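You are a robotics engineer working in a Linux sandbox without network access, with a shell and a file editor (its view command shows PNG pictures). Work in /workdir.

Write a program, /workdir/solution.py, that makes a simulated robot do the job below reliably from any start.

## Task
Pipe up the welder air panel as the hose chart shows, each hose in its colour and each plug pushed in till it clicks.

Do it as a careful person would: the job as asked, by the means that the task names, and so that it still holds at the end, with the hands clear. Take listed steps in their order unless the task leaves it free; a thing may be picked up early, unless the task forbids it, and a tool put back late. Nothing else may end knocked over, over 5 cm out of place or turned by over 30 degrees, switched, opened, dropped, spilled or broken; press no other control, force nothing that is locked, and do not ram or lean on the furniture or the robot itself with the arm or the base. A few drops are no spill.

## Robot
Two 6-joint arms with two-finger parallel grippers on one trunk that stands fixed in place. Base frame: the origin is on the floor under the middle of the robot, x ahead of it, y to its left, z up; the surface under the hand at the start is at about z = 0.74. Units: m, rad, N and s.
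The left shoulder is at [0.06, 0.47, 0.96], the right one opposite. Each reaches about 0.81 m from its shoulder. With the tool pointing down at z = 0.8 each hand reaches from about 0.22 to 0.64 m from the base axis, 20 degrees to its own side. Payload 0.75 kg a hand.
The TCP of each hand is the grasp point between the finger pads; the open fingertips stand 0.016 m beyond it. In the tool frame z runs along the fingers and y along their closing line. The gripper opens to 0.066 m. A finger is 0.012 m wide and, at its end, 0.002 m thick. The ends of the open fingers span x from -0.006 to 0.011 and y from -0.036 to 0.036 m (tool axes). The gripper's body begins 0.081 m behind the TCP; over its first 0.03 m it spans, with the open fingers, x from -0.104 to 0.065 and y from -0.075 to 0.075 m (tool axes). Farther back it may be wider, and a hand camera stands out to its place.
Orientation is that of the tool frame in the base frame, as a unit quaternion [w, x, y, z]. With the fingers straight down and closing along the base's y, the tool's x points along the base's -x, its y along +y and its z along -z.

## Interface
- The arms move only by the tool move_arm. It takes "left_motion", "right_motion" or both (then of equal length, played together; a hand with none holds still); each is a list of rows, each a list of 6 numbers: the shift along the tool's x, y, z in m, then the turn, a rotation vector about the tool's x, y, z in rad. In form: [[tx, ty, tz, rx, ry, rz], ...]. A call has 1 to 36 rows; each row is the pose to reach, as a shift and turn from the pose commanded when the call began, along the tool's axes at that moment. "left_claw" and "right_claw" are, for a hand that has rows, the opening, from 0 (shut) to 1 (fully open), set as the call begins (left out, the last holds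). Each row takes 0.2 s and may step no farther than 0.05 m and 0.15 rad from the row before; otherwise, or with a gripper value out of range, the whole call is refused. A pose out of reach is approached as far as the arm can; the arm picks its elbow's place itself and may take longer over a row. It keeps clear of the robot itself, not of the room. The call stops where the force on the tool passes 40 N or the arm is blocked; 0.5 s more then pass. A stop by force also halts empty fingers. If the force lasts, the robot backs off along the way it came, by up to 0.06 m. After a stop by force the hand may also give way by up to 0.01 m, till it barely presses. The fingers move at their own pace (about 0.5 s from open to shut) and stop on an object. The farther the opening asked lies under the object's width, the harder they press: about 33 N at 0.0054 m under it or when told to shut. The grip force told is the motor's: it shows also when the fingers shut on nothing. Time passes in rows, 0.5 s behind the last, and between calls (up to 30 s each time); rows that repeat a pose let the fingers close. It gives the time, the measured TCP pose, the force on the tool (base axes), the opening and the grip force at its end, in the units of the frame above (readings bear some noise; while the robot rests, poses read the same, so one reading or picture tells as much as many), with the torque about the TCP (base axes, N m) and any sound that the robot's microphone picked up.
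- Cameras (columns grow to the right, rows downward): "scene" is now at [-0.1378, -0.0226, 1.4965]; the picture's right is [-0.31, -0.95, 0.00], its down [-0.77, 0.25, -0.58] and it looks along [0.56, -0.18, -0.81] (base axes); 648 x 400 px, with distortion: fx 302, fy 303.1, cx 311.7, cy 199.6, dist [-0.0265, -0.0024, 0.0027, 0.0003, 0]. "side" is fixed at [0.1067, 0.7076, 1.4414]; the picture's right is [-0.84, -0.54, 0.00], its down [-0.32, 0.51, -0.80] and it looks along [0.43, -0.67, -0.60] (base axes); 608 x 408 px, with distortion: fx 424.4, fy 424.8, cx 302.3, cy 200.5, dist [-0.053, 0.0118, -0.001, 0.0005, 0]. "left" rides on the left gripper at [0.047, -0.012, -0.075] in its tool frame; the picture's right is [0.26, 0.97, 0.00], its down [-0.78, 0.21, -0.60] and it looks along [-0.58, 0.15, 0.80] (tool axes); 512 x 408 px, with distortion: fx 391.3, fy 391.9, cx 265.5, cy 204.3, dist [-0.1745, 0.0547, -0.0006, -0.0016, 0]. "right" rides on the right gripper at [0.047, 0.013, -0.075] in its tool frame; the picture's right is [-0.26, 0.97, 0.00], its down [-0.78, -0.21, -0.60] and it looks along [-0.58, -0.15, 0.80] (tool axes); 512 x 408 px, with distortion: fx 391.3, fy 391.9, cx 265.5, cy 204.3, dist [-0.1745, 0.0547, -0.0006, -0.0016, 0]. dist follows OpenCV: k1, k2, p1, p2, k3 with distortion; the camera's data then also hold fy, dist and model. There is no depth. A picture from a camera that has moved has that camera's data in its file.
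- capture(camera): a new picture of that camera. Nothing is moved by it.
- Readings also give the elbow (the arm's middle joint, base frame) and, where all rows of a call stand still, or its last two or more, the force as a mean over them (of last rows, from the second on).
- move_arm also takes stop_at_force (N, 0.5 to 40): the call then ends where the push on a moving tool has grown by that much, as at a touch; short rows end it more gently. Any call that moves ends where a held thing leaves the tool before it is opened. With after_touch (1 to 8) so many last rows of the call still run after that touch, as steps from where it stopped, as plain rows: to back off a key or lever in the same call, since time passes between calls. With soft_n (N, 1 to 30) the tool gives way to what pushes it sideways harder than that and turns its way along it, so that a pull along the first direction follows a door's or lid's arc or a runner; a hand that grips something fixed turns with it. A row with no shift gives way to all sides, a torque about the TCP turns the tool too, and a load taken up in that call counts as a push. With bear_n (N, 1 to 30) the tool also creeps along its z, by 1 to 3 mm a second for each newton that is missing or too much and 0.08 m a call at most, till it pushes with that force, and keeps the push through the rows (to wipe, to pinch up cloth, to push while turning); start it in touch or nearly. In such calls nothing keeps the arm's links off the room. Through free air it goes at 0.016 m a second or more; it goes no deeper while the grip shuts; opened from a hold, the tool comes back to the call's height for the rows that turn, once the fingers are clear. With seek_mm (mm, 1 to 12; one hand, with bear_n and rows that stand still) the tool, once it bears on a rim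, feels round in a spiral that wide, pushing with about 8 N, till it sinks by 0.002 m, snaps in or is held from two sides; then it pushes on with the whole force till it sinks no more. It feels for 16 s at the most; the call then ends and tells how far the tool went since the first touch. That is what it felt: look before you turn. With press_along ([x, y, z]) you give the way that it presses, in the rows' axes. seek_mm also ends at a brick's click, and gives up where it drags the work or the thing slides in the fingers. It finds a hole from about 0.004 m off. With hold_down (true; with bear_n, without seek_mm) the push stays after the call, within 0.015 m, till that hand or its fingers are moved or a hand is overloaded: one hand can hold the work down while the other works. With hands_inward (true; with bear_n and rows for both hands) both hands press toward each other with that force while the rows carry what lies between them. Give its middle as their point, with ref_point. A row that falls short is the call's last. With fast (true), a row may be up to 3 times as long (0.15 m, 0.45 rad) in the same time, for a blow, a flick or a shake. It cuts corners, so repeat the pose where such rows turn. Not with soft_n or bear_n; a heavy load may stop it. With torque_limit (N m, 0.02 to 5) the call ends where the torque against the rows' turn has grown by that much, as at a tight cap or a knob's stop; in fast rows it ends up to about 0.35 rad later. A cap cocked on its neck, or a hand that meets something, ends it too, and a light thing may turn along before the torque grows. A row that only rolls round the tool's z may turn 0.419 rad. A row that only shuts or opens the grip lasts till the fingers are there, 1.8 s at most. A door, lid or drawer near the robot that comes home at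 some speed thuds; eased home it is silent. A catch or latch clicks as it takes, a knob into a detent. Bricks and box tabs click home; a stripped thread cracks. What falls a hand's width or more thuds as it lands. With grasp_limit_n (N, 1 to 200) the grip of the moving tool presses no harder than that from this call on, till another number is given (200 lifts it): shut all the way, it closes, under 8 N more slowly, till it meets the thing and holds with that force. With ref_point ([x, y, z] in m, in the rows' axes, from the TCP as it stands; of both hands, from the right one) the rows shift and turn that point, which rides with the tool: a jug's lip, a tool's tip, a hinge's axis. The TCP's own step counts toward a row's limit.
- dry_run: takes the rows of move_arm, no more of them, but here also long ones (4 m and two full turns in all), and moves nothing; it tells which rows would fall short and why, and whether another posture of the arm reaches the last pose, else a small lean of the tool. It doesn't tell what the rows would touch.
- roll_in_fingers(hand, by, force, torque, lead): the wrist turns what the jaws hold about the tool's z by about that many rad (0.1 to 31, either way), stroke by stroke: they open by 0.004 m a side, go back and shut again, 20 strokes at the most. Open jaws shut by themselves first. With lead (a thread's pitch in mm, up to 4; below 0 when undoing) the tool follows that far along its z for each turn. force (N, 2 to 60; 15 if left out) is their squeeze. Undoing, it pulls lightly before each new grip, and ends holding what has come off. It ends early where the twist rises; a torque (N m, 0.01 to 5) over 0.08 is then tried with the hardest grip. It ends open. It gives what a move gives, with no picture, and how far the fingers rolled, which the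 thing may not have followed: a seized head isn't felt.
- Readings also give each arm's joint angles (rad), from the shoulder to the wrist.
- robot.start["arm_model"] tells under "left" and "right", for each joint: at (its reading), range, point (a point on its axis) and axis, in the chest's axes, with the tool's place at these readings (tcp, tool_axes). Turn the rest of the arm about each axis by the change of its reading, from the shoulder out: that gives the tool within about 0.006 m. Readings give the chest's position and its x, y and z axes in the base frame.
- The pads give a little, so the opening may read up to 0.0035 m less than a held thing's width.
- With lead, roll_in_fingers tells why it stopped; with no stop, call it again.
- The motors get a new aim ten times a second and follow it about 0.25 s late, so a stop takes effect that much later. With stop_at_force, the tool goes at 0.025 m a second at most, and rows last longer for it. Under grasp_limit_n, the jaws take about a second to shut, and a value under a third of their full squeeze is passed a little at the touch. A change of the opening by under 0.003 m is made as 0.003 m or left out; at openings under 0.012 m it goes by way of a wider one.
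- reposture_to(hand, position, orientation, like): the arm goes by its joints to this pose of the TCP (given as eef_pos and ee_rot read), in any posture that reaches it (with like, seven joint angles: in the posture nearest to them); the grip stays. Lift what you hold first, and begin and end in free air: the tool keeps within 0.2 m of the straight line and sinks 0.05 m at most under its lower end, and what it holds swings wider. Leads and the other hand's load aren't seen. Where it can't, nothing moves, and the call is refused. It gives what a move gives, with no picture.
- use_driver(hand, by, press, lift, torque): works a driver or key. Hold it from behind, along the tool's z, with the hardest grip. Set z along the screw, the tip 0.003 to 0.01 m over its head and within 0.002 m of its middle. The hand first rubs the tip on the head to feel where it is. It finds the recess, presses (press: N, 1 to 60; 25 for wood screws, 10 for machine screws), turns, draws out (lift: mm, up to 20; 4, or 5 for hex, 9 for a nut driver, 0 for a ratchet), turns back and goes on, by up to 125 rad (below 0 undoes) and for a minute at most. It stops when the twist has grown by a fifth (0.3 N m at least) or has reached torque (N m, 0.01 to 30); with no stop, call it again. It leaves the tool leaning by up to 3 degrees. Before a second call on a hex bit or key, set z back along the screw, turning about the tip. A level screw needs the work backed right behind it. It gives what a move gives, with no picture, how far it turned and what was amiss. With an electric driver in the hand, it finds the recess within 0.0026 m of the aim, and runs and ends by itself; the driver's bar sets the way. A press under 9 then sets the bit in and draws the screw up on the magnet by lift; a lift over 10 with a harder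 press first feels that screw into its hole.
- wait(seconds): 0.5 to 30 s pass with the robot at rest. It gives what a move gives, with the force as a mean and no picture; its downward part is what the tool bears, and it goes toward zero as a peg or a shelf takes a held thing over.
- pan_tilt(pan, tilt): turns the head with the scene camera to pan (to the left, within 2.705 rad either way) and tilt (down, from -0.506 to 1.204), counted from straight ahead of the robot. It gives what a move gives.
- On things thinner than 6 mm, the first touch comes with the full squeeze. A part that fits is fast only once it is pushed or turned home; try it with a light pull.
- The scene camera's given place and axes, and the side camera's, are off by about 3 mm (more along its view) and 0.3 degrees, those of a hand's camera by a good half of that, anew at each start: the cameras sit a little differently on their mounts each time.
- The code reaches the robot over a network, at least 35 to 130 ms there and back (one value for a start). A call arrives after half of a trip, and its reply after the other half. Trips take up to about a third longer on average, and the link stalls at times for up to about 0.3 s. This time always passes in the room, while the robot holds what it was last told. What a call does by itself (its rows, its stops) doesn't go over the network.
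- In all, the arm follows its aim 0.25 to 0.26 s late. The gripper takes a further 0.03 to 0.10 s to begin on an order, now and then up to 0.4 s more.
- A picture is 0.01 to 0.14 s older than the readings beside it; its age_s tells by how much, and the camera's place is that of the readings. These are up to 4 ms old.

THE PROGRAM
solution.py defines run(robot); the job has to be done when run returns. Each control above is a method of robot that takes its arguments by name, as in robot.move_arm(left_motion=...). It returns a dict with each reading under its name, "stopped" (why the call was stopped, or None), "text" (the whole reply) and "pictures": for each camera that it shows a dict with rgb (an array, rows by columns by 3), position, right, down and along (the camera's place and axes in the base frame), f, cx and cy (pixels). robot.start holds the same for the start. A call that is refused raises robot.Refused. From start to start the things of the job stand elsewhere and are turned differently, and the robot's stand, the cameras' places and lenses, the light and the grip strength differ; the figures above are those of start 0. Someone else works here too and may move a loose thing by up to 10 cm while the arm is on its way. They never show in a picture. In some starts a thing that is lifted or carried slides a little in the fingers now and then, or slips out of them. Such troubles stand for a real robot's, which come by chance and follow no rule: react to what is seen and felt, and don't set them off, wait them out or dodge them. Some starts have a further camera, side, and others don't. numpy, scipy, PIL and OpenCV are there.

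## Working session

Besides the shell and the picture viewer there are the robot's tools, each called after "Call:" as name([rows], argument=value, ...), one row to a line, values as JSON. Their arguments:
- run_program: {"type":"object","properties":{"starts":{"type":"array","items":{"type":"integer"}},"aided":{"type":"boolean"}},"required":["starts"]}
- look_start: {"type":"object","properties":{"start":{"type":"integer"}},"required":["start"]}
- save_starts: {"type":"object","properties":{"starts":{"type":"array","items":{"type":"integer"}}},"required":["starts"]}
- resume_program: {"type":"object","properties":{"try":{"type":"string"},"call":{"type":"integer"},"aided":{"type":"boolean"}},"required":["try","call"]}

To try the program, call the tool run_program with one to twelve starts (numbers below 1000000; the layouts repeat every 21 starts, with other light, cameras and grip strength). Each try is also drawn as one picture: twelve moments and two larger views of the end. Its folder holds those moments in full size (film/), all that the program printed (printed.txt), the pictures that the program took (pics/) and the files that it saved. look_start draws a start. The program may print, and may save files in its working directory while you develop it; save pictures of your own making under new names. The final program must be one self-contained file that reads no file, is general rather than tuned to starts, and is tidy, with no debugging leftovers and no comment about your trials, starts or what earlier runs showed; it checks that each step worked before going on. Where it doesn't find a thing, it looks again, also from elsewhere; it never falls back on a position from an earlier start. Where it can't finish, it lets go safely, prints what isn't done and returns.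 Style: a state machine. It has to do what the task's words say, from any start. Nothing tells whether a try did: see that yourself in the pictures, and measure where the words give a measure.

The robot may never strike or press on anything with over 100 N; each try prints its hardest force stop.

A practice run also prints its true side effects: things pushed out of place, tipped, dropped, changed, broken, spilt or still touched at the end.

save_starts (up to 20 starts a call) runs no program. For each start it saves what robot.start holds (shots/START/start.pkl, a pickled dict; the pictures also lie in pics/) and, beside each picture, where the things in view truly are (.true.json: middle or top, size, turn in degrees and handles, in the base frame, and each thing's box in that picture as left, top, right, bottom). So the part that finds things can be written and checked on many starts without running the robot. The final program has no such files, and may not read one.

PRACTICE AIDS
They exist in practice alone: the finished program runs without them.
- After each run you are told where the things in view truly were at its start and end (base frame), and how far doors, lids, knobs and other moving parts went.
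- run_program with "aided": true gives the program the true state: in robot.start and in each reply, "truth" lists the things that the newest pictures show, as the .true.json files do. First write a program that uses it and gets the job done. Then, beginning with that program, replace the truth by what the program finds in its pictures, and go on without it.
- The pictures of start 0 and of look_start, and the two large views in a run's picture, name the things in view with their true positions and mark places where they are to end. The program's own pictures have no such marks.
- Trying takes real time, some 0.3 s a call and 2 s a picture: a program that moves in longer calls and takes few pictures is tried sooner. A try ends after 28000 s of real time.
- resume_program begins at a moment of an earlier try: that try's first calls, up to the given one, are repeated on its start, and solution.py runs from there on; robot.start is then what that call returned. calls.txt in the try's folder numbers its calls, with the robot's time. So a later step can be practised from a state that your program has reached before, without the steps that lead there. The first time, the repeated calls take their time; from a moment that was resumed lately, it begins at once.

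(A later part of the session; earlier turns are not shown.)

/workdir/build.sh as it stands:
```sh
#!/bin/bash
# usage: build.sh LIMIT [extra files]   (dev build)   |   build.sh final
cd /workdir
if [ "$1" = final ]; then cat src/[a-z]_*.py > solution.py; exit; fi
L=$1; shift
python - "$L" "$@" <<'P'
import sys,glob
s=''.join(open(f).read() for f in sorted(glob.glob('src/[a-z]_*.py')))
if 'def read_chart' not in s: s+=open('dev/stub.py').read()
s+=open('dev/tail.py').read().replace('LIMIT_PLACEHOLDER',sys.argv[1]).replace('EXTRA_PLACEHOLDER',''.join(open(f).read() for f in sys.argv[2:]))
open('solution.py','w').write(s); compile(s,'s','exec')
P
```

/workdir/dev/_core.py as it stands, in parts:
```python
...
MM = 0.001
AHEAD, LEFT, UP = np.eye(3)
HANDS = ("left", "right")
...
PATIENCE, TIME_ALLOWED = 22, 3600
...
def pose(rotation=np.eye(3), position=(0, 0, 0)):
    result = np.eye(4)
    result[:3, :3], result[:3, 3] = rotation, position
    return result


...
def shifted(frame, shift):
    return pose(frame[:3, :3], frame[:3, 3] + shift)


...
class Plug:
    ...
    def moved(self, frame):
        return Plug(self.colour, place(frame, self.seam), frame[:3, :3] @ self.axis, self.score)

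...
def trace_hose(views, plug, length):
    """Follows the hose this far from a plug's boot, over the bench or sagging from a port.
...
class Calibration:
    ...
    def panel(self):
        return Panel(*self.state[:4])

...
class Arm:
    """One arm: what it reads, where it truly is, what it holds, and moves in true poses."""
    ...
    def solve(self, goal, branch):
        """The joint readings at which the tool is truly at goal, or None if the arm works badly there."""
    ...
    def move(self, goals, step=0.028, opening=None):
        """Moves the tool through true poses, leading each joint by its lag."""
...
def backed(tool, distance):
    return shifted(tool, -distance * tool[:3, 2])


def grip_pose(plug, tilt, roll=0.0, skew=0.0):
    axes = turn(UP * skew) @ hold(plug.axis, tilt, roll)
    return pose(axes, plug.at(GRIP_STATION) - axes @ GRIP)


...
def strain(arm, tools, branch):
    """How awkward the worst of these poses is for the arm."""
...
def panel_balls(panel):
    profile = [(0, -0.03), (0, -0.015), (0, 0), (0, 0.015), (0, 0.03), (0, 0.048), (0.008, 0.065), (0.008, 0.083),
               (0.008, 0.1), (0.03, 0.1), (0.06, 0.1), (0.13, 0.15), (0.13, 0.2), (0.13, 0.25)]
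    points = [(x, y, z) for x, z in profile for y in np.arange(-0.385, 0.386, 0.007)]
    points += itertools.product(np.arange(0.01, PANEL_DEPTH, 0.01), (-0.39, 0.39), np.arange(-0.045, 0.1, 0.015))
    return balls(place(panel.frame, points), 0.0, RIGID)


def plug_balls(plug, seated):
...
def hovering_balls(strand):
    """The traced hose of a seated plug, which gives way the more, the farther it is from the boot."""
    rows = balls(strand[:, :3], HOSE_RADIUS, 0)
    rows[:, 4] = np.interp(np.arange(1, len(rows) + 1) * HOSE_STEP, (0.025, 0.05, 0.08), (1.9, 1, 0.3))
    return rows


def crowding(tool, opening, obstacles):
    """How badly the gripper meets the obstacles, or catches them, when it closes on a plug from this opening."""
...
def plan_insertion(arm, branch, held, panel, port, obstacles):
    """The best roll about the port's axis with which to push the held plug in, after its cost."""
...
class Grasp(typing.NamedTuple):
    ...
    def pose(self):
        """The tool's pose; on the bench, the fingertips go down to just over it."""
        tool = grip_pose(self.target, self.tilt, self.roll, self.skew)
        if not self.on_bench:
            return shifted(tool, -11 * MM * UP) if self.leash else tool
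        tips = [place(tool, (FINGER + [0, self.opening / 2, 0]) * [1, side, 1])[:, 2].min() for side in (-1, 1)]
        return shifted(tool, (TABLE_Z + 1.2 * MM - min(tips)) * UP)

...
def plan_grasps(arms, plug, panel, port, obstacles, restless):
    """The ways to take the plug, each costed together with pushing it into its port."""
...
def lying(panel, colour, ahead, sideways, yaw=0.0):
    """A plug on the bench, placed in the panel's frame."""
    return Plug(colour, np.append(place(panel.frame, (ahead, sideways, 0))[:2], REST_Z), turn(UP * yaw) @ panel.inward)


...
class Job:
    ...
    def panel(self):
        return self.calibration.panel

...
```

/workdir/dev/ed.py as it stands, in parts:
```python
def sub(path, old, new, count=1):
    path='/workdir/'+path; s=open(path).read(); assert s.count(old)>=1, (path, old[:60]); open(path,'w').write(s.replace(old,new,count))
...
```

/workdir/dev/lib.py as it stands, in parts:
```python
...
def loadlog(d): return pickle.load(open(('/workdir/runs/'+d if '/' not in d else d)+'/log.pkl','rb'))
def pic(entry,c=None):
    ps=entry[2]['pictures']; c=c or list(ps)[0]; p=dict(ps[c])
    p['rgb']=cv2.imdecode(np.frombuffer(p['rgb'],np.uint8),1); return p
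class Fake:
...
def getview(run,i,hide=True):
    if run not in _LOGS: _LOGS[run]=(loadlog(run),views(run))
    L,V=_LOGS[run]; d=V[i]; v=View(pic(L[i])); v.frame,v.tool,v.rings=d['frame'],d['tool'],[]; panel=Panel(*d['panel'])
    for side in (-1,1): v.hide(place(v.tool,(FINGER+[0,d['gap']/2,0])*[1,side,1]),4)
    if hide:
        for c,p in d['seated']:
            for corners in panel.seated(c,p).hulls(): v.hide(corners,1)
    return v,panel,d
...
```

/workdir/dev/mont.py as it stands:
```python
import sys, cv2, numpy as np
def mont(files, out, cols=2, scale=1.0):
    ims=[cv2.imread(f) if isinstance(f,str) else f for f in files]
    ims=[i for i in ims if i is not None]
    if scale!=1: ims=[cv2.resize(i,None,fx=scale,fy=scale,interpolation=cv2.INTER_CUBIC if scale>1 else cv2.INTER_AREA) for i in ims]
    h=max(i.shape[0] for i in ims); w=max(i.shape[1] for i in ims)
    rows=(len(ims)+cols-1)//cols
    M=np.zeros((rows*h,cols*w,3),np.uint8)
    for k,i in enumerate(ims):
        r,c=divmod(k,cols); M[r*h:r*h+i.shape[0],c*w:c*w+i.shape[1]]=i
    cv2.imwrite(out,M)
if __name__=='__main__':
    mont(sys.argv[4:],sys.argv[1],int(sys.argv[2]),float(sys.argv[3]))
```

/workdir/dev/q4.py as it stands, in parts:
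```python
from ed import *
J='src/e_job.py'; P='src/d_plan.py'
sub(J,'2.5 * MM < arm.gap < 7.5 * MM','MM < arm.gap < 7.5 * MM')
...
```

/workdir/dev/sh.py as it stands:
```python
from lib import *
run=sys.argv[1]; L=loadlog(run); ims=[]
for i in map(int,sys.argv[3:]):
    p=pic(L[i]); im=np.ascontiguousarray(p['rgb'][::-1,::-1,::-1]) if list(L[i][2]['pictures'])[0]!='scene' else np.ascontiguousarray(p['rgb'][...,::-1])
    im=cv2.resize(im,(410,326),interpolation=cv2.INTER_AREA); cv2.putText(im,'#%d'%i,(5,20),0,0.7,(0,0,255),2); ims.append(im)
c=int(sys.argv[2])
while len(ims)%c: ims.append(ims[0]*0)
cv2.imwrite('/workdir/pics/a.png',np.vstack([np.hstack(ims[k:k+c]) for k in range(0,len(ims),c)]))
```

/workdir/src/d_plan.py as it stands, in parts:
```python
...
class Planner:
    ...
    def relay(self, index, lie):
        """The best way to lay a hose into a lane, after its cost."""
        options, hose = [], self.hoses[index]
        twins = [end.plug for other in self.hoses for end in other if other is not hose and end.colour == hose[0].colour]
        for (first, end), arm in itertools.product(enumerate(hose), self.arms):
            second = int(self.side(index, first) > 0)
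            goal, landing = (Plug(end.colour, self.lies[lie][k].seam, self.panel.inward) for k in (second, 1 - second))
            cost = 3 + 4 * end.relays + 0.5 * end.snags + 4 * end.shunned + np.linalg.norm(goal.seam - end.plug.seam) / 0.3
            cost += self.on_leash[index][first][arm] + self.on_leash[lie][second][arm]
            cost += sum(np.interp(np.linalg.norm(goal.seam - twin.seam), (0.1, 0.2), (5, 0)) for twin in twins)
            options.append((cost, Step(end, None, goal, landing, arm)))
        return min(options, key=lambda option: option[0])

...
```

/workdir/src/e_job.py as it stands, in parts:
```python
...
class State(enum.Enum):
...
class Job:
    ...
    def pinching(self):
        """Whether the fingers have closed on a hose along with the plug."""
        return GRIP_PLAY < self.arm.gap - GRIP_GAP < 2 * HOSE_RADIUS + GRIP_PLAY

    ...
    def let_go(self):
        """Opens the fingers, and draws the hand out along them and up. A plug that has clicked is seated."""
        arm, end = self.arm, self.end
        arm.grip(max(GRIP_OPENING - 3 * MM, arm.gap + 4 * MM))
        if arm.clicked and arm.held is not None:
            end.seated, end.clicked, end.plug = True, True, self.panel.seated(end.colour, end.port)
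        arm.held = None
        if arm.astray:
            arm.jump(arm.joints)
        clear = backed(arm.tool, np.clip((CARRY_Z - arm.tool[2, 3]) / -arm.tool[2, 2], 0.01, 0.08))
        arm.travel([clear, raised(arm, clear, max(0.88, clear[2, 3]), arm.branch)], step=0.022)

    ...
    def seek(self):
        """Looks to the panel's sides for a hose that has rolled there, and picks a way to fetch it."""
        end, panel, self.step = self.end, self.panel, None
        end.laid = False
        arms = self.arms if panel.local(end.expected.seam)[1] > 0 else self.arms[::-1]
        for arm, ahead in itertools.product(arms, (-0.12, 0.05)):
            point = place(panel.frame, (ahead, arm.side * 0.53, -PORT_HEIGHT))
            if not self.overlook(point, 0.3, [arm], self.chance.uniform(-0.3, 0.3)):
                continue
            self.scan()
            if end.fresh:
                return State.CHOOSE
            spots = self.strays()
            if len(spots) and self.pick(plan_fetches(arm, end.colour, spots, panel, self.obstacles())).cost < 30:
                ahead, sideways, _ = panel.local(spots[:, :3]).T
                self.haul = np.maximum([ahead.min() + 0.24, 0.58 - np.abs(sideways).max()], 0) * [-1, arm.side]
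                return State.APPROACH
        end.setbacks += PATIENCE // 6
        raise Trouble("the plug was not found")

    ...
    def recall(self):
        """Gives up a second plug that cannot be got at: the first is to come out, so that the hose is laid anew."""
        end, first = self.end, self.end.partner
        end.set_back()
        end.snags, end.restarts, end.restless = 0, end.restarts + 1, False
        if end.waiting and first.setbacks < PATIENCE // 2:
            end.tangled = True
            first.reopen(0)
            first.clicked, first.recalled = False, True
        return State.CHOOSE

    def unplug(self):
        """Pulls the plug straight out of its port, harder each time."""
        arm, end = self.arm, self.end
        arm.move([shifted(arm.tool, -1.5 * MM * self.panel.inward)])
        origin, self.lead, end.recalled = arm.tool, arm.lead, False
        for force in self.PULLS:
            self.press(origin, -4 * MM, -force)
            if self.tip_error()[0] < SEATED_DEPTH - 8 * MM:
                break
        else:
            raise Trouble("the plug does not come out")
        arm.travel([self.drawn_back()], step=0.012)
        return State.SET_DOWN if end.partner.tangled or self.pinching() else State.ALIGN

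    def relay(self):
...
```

```bash
cd /workdir; awk '/^FIND blue13 t=1009/{f=1} f{print} /^GRASP blue13 t=1084/{exit}' runs/035_start138/trace.txt | grep -v "move\|NOTE" | cut -c1-110 | head -64; cd dev; python sh.py 035_start138 3 125 162 167 171 182 254
```

```text
FIND blue13 t=1009 #160 
  #162 look rings [12, 13, 14, 15] 
      *13 blue [-104 -253 8]/45/2 s1.02  
       14 blue [-73 -361 8]/28/2 s1.00  
CHOOSE  t=1010 #162 
PLAN blue13 t=1010 #162 
APPROACH blue13 t=1010 #162 
  #164 look rings [12] 
      *13 blue [-96 -224 8]/78/-0 s0.92  
CHOOSE  t=1019 #165 
FIND blue14 t=1019 #165 
  #167 look rings [14, 15] 
       12 red [-171 -483 8]/-1/-1 s0.57  
       15 red [-163 -429 8]/72/-0 s0.91  
      strays 5 from [-36 -430] to [14 -404]
  #169 look rings [12, 13, 14, 15] 
       12 red [-169 -478 9]/33/4 s0.76  
       15 red [-163 -429 7]/71/-2 s0.94  
       13 blue [-97 -221 7]/108/-0 s1.00  
  #171 look rings [] 
       12 red [-170 -478 8]/31/1 s0.73  
       15 red [-163 -429 8]/71/0 s0.92  
      strays 11 from [-92 -452] to [42 -404]
SEEK blue14 t=1030 #171 
  #173 look rings [] 
       12 red [-169 -478 9]/33/6 s0.82  
       15 red [-163 -429 8]/71/-1 s0.80  
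      strays 6 from [-28 -448] to [46 -402]
  #175 look rings [] 
      strays 5 from [-38 -448] to [46 -402]
  #178 look rings [] 
  #180 look rings [] 
seek, blue plug for port 15: the plug was not found
RECOVER blue14 t=1042 #180 
CHOOSE  t=1042 #180 
FIND blue14 t=1042 #180 
  #183 look rings [14, 15] 
       12 red [-169 -478 9]/33/4 s0.79  
       15 red [-163 -429 8]/72/0 s0.93  
       13 blue [-98 -222 8]/114/0 s0.72  
      strays 10 from [-92 -452] to [42 -404]
SEEK blue14 t=1046 #183 
  #185 look rings [] 
       12 red [-169 -478 8]/33/5 s0.78  
       15 red [-163 -429 8]/73/3 s0.91  
      strays 6 from [-24 -448] to [40 -404]
  #187 look rings [] 
      strays 6 from [-10 -448] to [46 -412]
  #190 look rings [] 
  #192 look rings [] 
seek, blue plug for port 15: the plug was not found
RECOVER blue14 t=1059 #192 
CHOOSE  t=1059 #192 
FIND blue14 t=1059 #192 
  #195 look rings [12, 13, 14, 15] 
       12 red [-169 -478 8]/33/4 s0.77  
       15 red [-163 -429 9]/72/1 s0.93  
      strays 11 from [-82 -450] to [44 -402]
SEEK blue14 t=1063 #195 
  #197 look rings [] 
       12 red [-170 -478 8]/33/0 s0.78  
       15 red [-163 -429 8]/72/2 s0.99  
      strays 3 from [22 -450] to [46 -440]
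  #199 look rings [] Traceback (most recent call last):
  File "/workdir/dev/sh.py", line 4, in <module>
    p=pic(L[i]); im=np.ascontiguousarray(p['rgb'][::-1,::-1,::-1]) if list(L[i][2]['pictures'])[0]!='scene' else np.ascontiguousarray(p['rgb'][...,::-1])
  File "/workdir/dev/lib.py", line 10, in pic
    ps=entry[2]['pictures']; c=c or list(ps)[0]; p=dict(ps[c])
                                    ~~~~~~~~^^^
IndexError: list index out of range
```

View /workdir/pics/a.png

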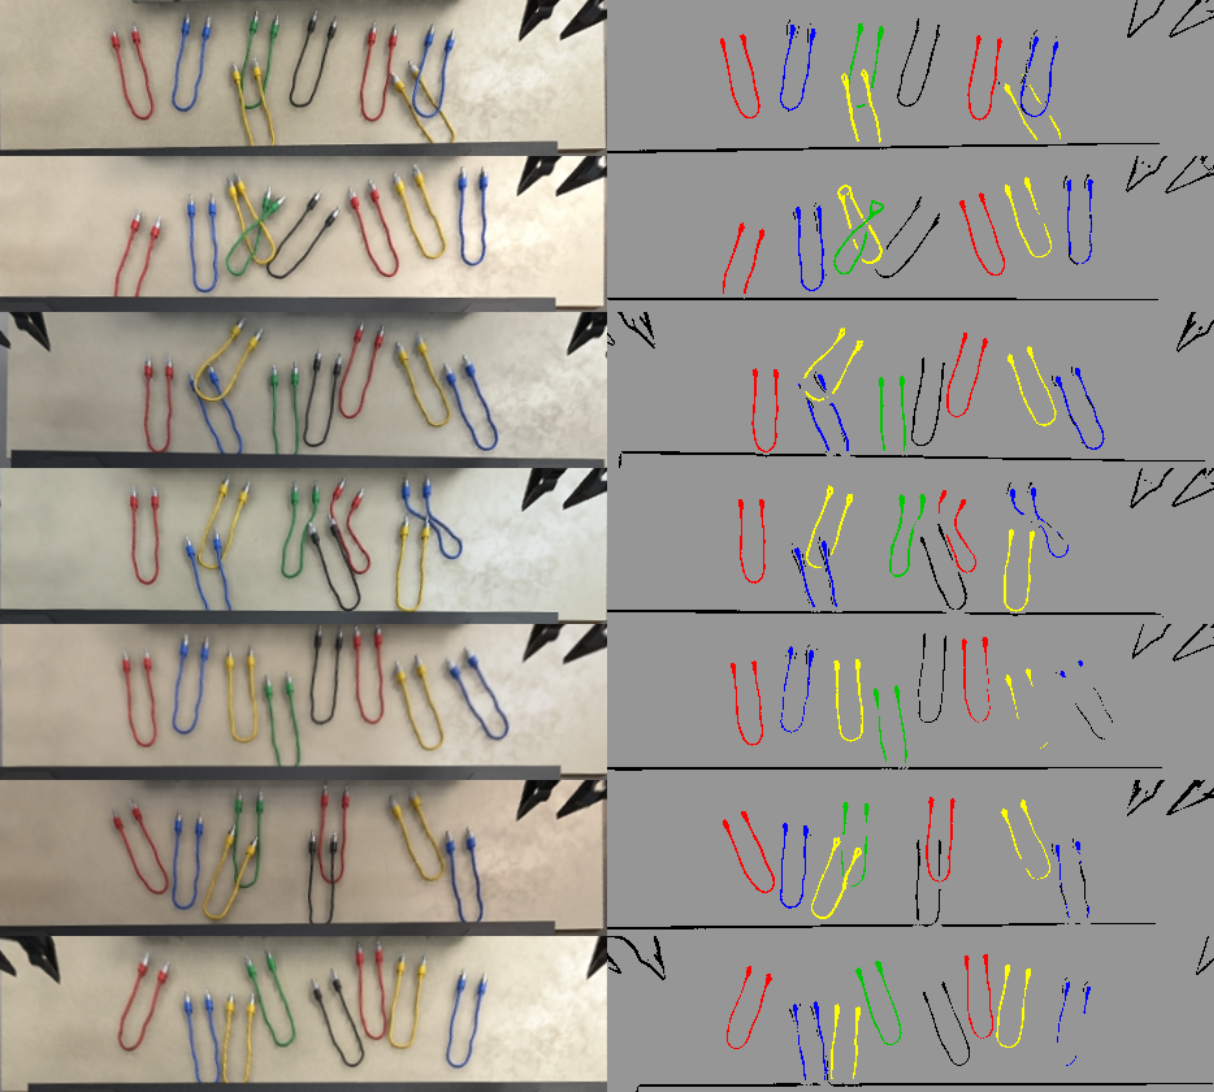

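```bash
cd /workdir/dev; python sh.py 035_start138 3 127 162 169 171 256 287
```

```text
Traceback (most recent call last):
  File "/workdir/dev/sh.py", line 4, in <module>
    p=pic(L[i]); im=np.ascontiguousarray(p['rgb'][::-1,::-1,::-1]) if list(L[i][2]['pictures'])[0]!='scene' else np.ascontiguousarray(p['rgb'][...,::-1])
  File "/workdir/dev/lib.py", line 10, in pic
    ps=entry[2]['pictures']; c=c or list(ps)[0]; p=dict(ps[c])
                                    ~~~~~~~~^^^
IndexError: list index out of range
```

View /workdir/pics/a.png

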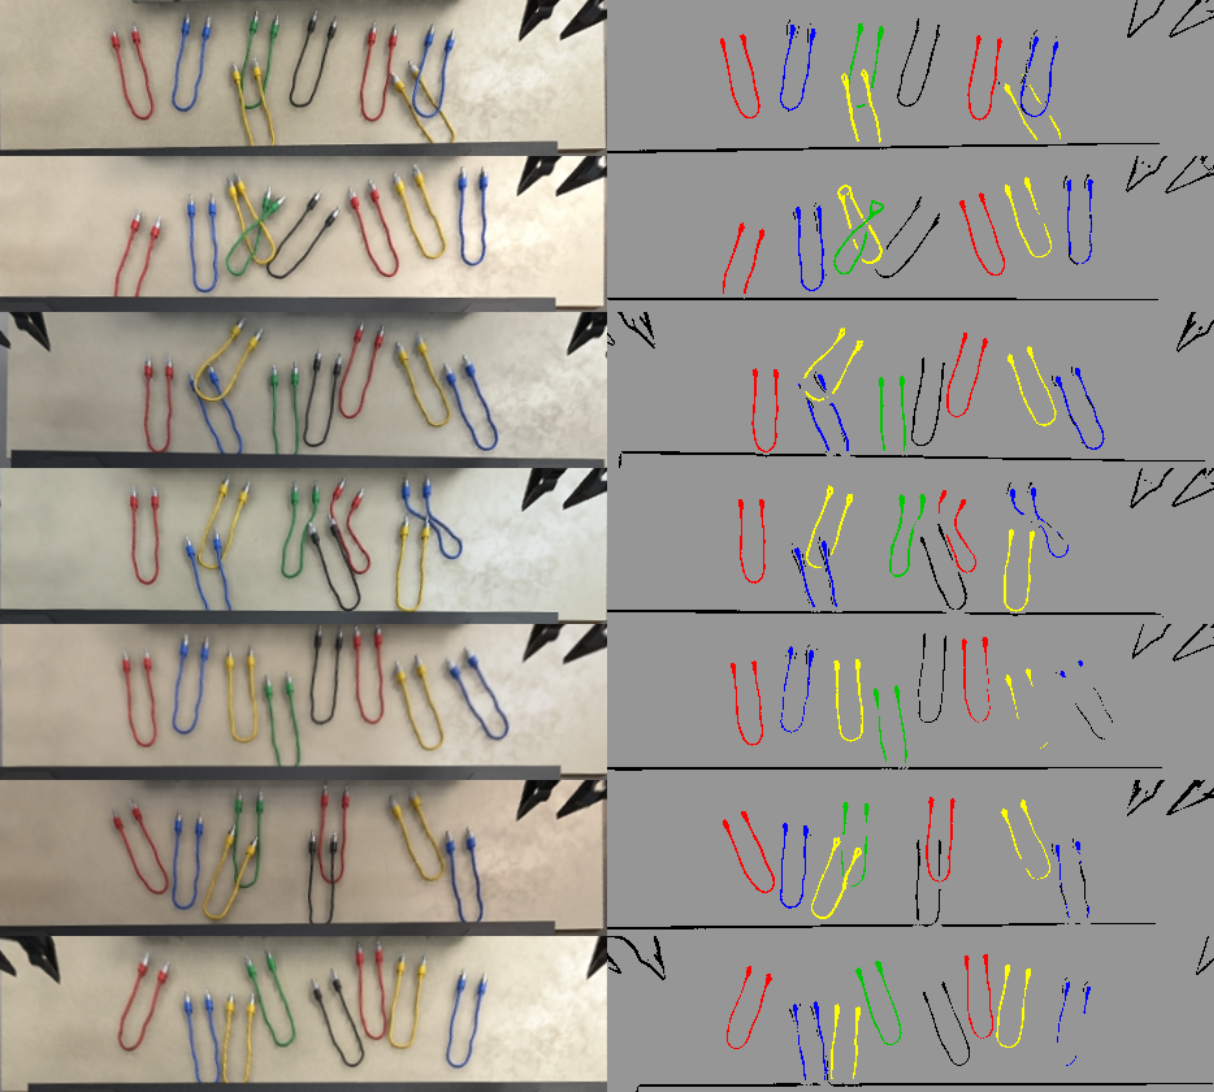

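```bash
cd /workdir/dev; sed -i "s/^for i in map(int,sys.argv\[3:\]):/for i in map(int,sys.argv[3:]):\n    while not L[i][2]['pictures']: i-=1/" sh.py; python sh.py 035_start138 3 127 162 169 171 256 290 && echo drawn
```

```text
drawn
```

View /workdir/pics/a.png

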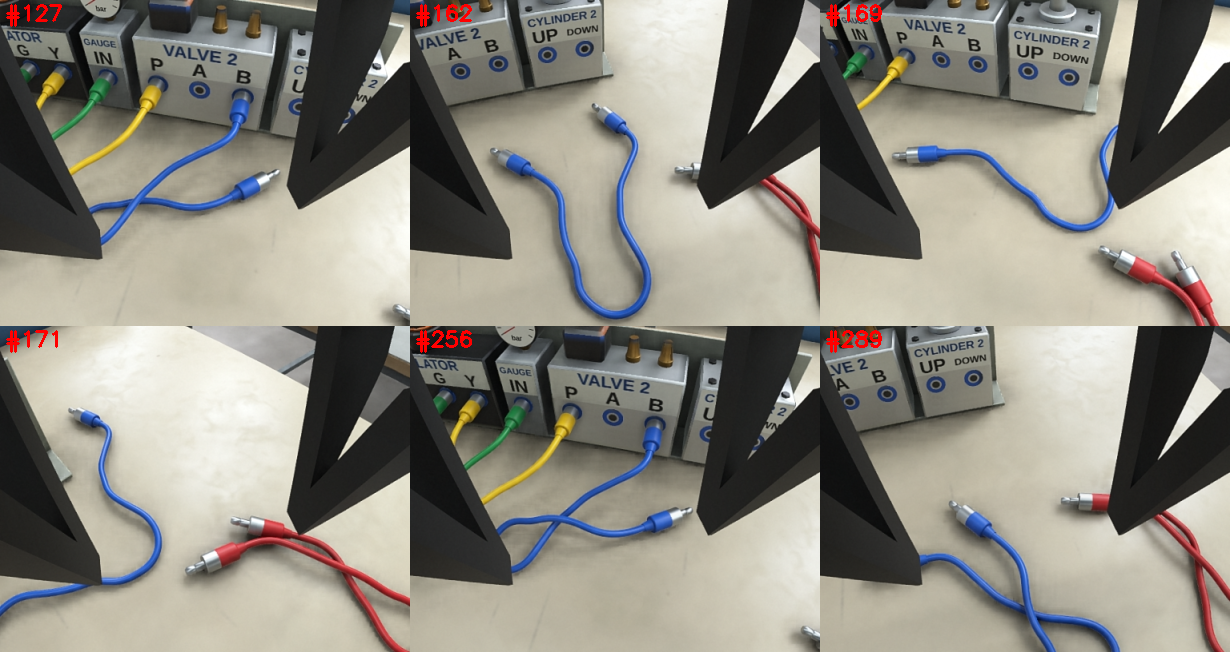

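```bash
cd /workdir/dev; cat > c4.py <<'E'
from lib import *
run=sys.argv[1]; i=int(sys.argv[2]); port=int(sys.argv[3]); x,y,yaw=map(float,sys.argv[4:7])
L=loadlog('031_start'+run[-3:]); v,panel,d=getview(run,i)
st=dict(L[0][2]); st['pictures']={c:pic(L[0],c) for c in st['pictures']}
arms=[Arm(Fake(st),h) for h in HANDS]; print(panel.middle)
plug=lying(panel,'blue',x*MM,y*MM,np.radians(yaw))
seated=[panel.seated(c,p) for c,p in d['seated']]
base=np.vstack([panel_balls(panel)]+[plug_balls(p,True) for p in seated])
hov=np.vstack([base]+[hovering_balls(trace_hose([v],s,0.17)) for s in seated if abs((s.seam-plug.seam)@panel.left)<0.19])
for name,ob in (('base',base),('hover',hov)):
    G=sorted(plan_grasps(arms,plug,panel,port,ob,False),key=lambda g:g.cost)[:4]
    for g in G:
        t=g.pose(); held=plug.moved(np.linalg.inv(grip_pose(plug,g.tilt)))
        print(name,g.arm.hand,g.branch,'tilt %.2f roll %.2f skew %.1f cost %.1f ins %.1f crowd %.1f strain %.1f'%(g.tilt,g.roll,g.skew,g.cost,plan_insertion(g.arm,g.branch,held,panel,port,ob)[0],crowding(t,g.opening,ob),strain(g.arm,[t,backed(t,.04),shifted(t,.07*UP)],g.branch)),g.arm.solve(t,g.branch))
for arm in arms:
  for b in (1,-1):
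    print(arm.hand,b,'ins',[ '%.1f'%plan_insertion(arm,b,plug.moved(np.linalg.inv(grip_pose(plug,t))),panel,port,base)[0] for t in np.arange(.25,.86,.1)],'grasp',['%.1f'%strain(arm,[grip_pose(plug,t),backed(grip_pose(plug,t),.04),shifted(grip_pose(plug,t),.07*UP)],b) for t in np.arange(.25,.86,.1)])
E
python c4.py 035_start138 127 14 -66 -281 -48
```

```text
[ 0.5459 -0.0998  0.7899]
base right 1 tilt 0.55 roll 0.06 skew 0.0 cost 33.5 ins 2.0 crowd 31.2 strain 0.0 [ 0.4661  0.563   2.0019 -1.0121  0.6168  2.1795]
base right 1 tilt 0.65 roll 0.00 skew 0.0 cost 33.7 ins 2.3 crowd 31.2 strain 0.0 [ 0.5184  0.609   1.9702 -1.0813  0.7339  2.2507]
base right 1 tilt 0.65 roll -0.06 skew 0.0 cost 33.9 ins 2.3 crowd 31.2 strain 0.0 [ 0.524   0.6254  1.9279 -1.0138  0.7881  2.1544]
base right 1 tilt 0.65 roll 0.06 skew 0.0 cost 33.9 ins 2.3 crowd 31.2 strain 0.0 [ 0.5125  0.5898  2.0123 -1.1578  0.6856  2.3538]
hover right 1 tilt 0.55 roll 0.12 skew 0.2 cost 38.4 ins 2.0 crowd 32.2 strain 0.3 [ 0.4233  0.5124  2.1205 -1.3034  0.4346  2.2883]
hover right 1 tilt 0.65 roll 0.12 skew 0.2 cost 38.6 ins 2.3 crowd 32.1 strain 0.2 [ 0.4708  0.5369  2.1436 -1.5045  0.5235  2.5277]
hover right -1 tilt 0.75 roll 0.12 skew 0.2 cost 39.4 ins 1.5 crowd 32.0 strain 0.0 [ 0.517   0.5712  2.1578  1.5111 -0.6295 -0.4466]
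hover right -1 tilt 0.65 roll 0.12 skew 0.2 cost 39.9 ins 2.3 crowd 32.1 strain 0.4 [ 0.4708  0.5369  2.1436  1.6371 -0.5235 -0.6139]
left 1 ins ['inf', 'inf', 'inf', 'inf', 'inf', 'inf', 'inf'] grasp ['inf', 'inf', 'inf', 'inf', 'inf', 'inf', 'inf']
left -1 ins ['inf', 'inf', 'inf', 'inf', 'inf', 'inf', 'inf'] grasp ['inf', 'inf', 'inf', 'inf', 'inf', 'inf', 'inf']
right 1 ins ['0.2', '1.4', '2.7', '2.0', '2.3', '2.0', '3.5'] grasp ['0.0', '0.0', '0.0', '0.0', '0.0', '0.0', '0.1']
right -1 ins ['inf', 'inf', 'inf', '2.4', '2.3', '1.5', '0.4'] grasp ['inf', 'inf', 'inf', '2.7', '1.7', '0.9', '0.5']
```

```bash
cd /workdir/dev; python - <<'E'
from ed import *
sub('src/e_job.py','''        end.laid = False
        arms''','''        end.laid, end.lost = False, True
        arms''')
sub('src/e_job.py','''        end.setbacks += PATIENCE // 6
''','''        end.tangled = True
        end.setbacks += PATIENCE // 6 * end.partner.lost
''')
sub('src/d_plan.py','''            cost = 3 + 4 * end.relays + 0.5 * end.snags + 4 * end.shunned + np.linalg.norm(goal.seam - end.plug.seam) / 0.3
            cost += self.on_leash[index][first][arm] + self.on_leash[lie][second][arm]
''','''            cost = 3 + 4 * end.relays + 0.5 * end.snags + 4 * end.shunned + 4 * end.lost
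            cost += np.linalg.norm(goal.seam - end.plug.seam) / 0.3
            cost += self.on_leash[index][first][arm] + self.on_leash[lie][second][arm]
''')
E
python mkres.py 031_start138 843 "put(15,-163,-428,72); put(12,-169,-479,35); e=j.end=E[14]; e.plug=j.panel.seated('blue',14); e.lost=False; e.tried=True; e.pushes=2; e.snags=e.setbacks=4; j.entered.add(14)
return State.FIND"; cd ..; ./build.sh 14 dev/xr.py
```

```text
(no output)
```

Call:
resume_program(try="031_start138", call=843)

```text
start 138: the program ran to its end; ended at 1192 s after 37 calls; force stops 7, the hardest at 48 N; side effects: none; picture: runs/036_start138/film.png
truly, at the start (base frame, m): blue air hose middle [0.259, 0.105, 0.745]; blue hose plug middle [0.359, 0.162, 0.748], turned -74.0 degrees; blue hose plug middle [0.374, 0.099, 0.748], turned -81.0 degrees; red air hose middle [0.359, 0.263, 0.744]; red hose plug middle [0.47, 0.288, 0.748], turned -89.0 degrees; red hose plug middle [0.471, 0.24, 0.748], turned -89.0 degrees; yellow air hose middle [0.386, 0.097, 0.744]; yellow hose plug middle [0.498, 0.081, 0.748], turned -111.0 degrees; yellow hose plug middle [0.481, 0.036, 0.748], turned -111.0 degrees; black air hose middle [0.296, -0.185, 0.744]; black hose plug middle [0.39, -0.122, 0.748], turned -68.0 degrees; black hose plug middle [0.408, -0.166, 0.748], turned -68.0 degrees; green air hose middle [0.374, -0.085, 0.744]; green hose plug middle [0.481, -0.078, 0.748], turned -88.0 degrees; green hose plug middle [0.483, -0.126, 0.748], turned -89.0 degrees; yellow air hose middle [0.293, -0.345, 0.744]
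truly, at the end (base frame, m): blue air hose middle [0.443, 0.181, 0.781]; blue hose plug middle [0.539, 0.113, 0.79], turned -91.0 degrees; blue hose plug middle [0.538, 0.25, 0.79], turned -89.0 degrees; red air hose middle [0.431, 0.18, 0.77]; red hose plug middle [0.539, 0.209, 0.79], turned -90.0 degrees; red hose plug middle [0.539, 0.155, 0.79], turned -90.0 degrees; yellow air hose middle [0.445, -0.004, 0.788]; yellow hose plug middle [0.538, -0.078, 0.79], turned -92.0 degrees; yellow hose plug middle [0.539, 0.07, 0.79], turned -89.0 degrees; black air hose middle [0.43, -0.008, 0.77]; black hose plug middle [0.538, -0.037, 0.789], turned 89.0 degrees; black hose plug middle [0.538, 0.017, 0.79], turned 89.0 degrees; green air hose middle [0.433, -0.154, 0.774]; green hose plug middle [0.538, -0.121, 0.79], turned -91.0 degrees; green hose plug middle [0.539, -0.217, 0.79], turned -90.0 degrees; yellow air hose middle [0.44, -0.214, 0.779]
NOT seated 14 setbacks 5 clock 1192 real 69
```

```bash
cd /workdir; grep -v "move\|feel\|NOTE" runs/036_start138/trace.txt | cut -c1-130 | head -50
```

```text
FIND blue14 t=1145 #0 
    #1 reposture_to  
  #3 look rings [12, 14] 
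       15 red [-163 -429 8]/72/-0 s0.77  
      *14 blue [-16 -310 50]/2/1 s0.76  
CHOOSE  t=1149 #3 
PLAN blue14 t=1149 #3 
APPROACH blue14 t=1149 #3 
  #5 look rings [] 
      *14 blue [-16 -310 49]/1/-0 s0.70  
GRASP blue14 t=1153 #5 r b1 tilt 0.55 roll -0.24 skew 0.0 open 27 cost 3.6 at [-16 -310 49]/1/-0 s0.70
    grip gap 16.9 force 27.3
UNPLUG blue14 t=1158 #10 
    push tip [6.1 1.8 1.8] F [8.7 -0.5 -0.5] gap 15.0 f 14
ALIGN blue14 t=1162 #13 roll -0.24
    push tip [-12.5 1.8 2.6] F [-9.0 -1.6 4.1] gap 11.0 f -
    push tip [-9.7 0.5 0.9] F [-8.5 -1.9 4.3] gap 11.0 f -
align, blue plug for port 15: the plug has slipped from the fingers
RECOVER blue14 t=1164 #16 
SET_DOWN blue14 t=1164 #16 
    grip gap 24.6 force 1.9
    laid [-100 -405 8]/-53/0 s0.00
CHOOSE  t=1171 #19 
FIND blue14 t=1171 #19 
  #21 look rings [15] 
       12 red [-171 -482 8]/3/-1 s0.58  
       15 red [-163 -429 9]/72/0 s0.92  
      *14 blue [-16 -309 50]/1/0 s0.78  
CHOOSE  t=1174 #21 
PLAN blue14 t=1174 #21 
APPROACH blue14 t=1174 #21 
  #24 look rings [] 
      *14 blue [-16 -309 50]/0/-1 s0.69  
GRASP blue14 t=1179 #24 r b1 tilt 0.55 roll -0.24 skew 0.0 open 27 cost 3.2 at [-16 -309 50]/0/-1 s0.69
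    grip gap 14.5 force 32.8
INSERT blue14 t=1185 #31 
PUSH blue14 t=1185 #31 
    push tip [17.0 -0.3 -0.4] F [3.8 2.0 2.8] gap 14.5 f 32
RELEASE blue14 t=1187 #32 
    grip gap 24.6 force 0.1
FINISH blue14 t=1190 #35 
Not done: the red plug for port 13 is not plugged in.
Not done: the red plug for port 16 is not plugged in.
    #37 capture scene 
```

```bash
cd /workdir/dev; python - <<'E'
from ed import *
sub('src/e_job.py','''        arm, end = self.arm, self.end
        arm.move([shifted(arm.tool, -1.5 * MM * self.panel.inward)])''','''        arm, end = self.arm, self.end
        following = State.SET_DOWN if end.partner.tangled or self.pinching() else State.ALIGN
        arm.move([shifted(arm.tool, -1.5 * MM * self.panel.inward)])''')
sub('src/e_job.py','''        return State.SET_DOWN if end.partner.tangled or self.pinching() else State.ALIGN
''','''        return following
''')
E
cd ..; ./build.sh 32; rm -rf src_037; cp -r src src_037
```

```text
(no output)
```

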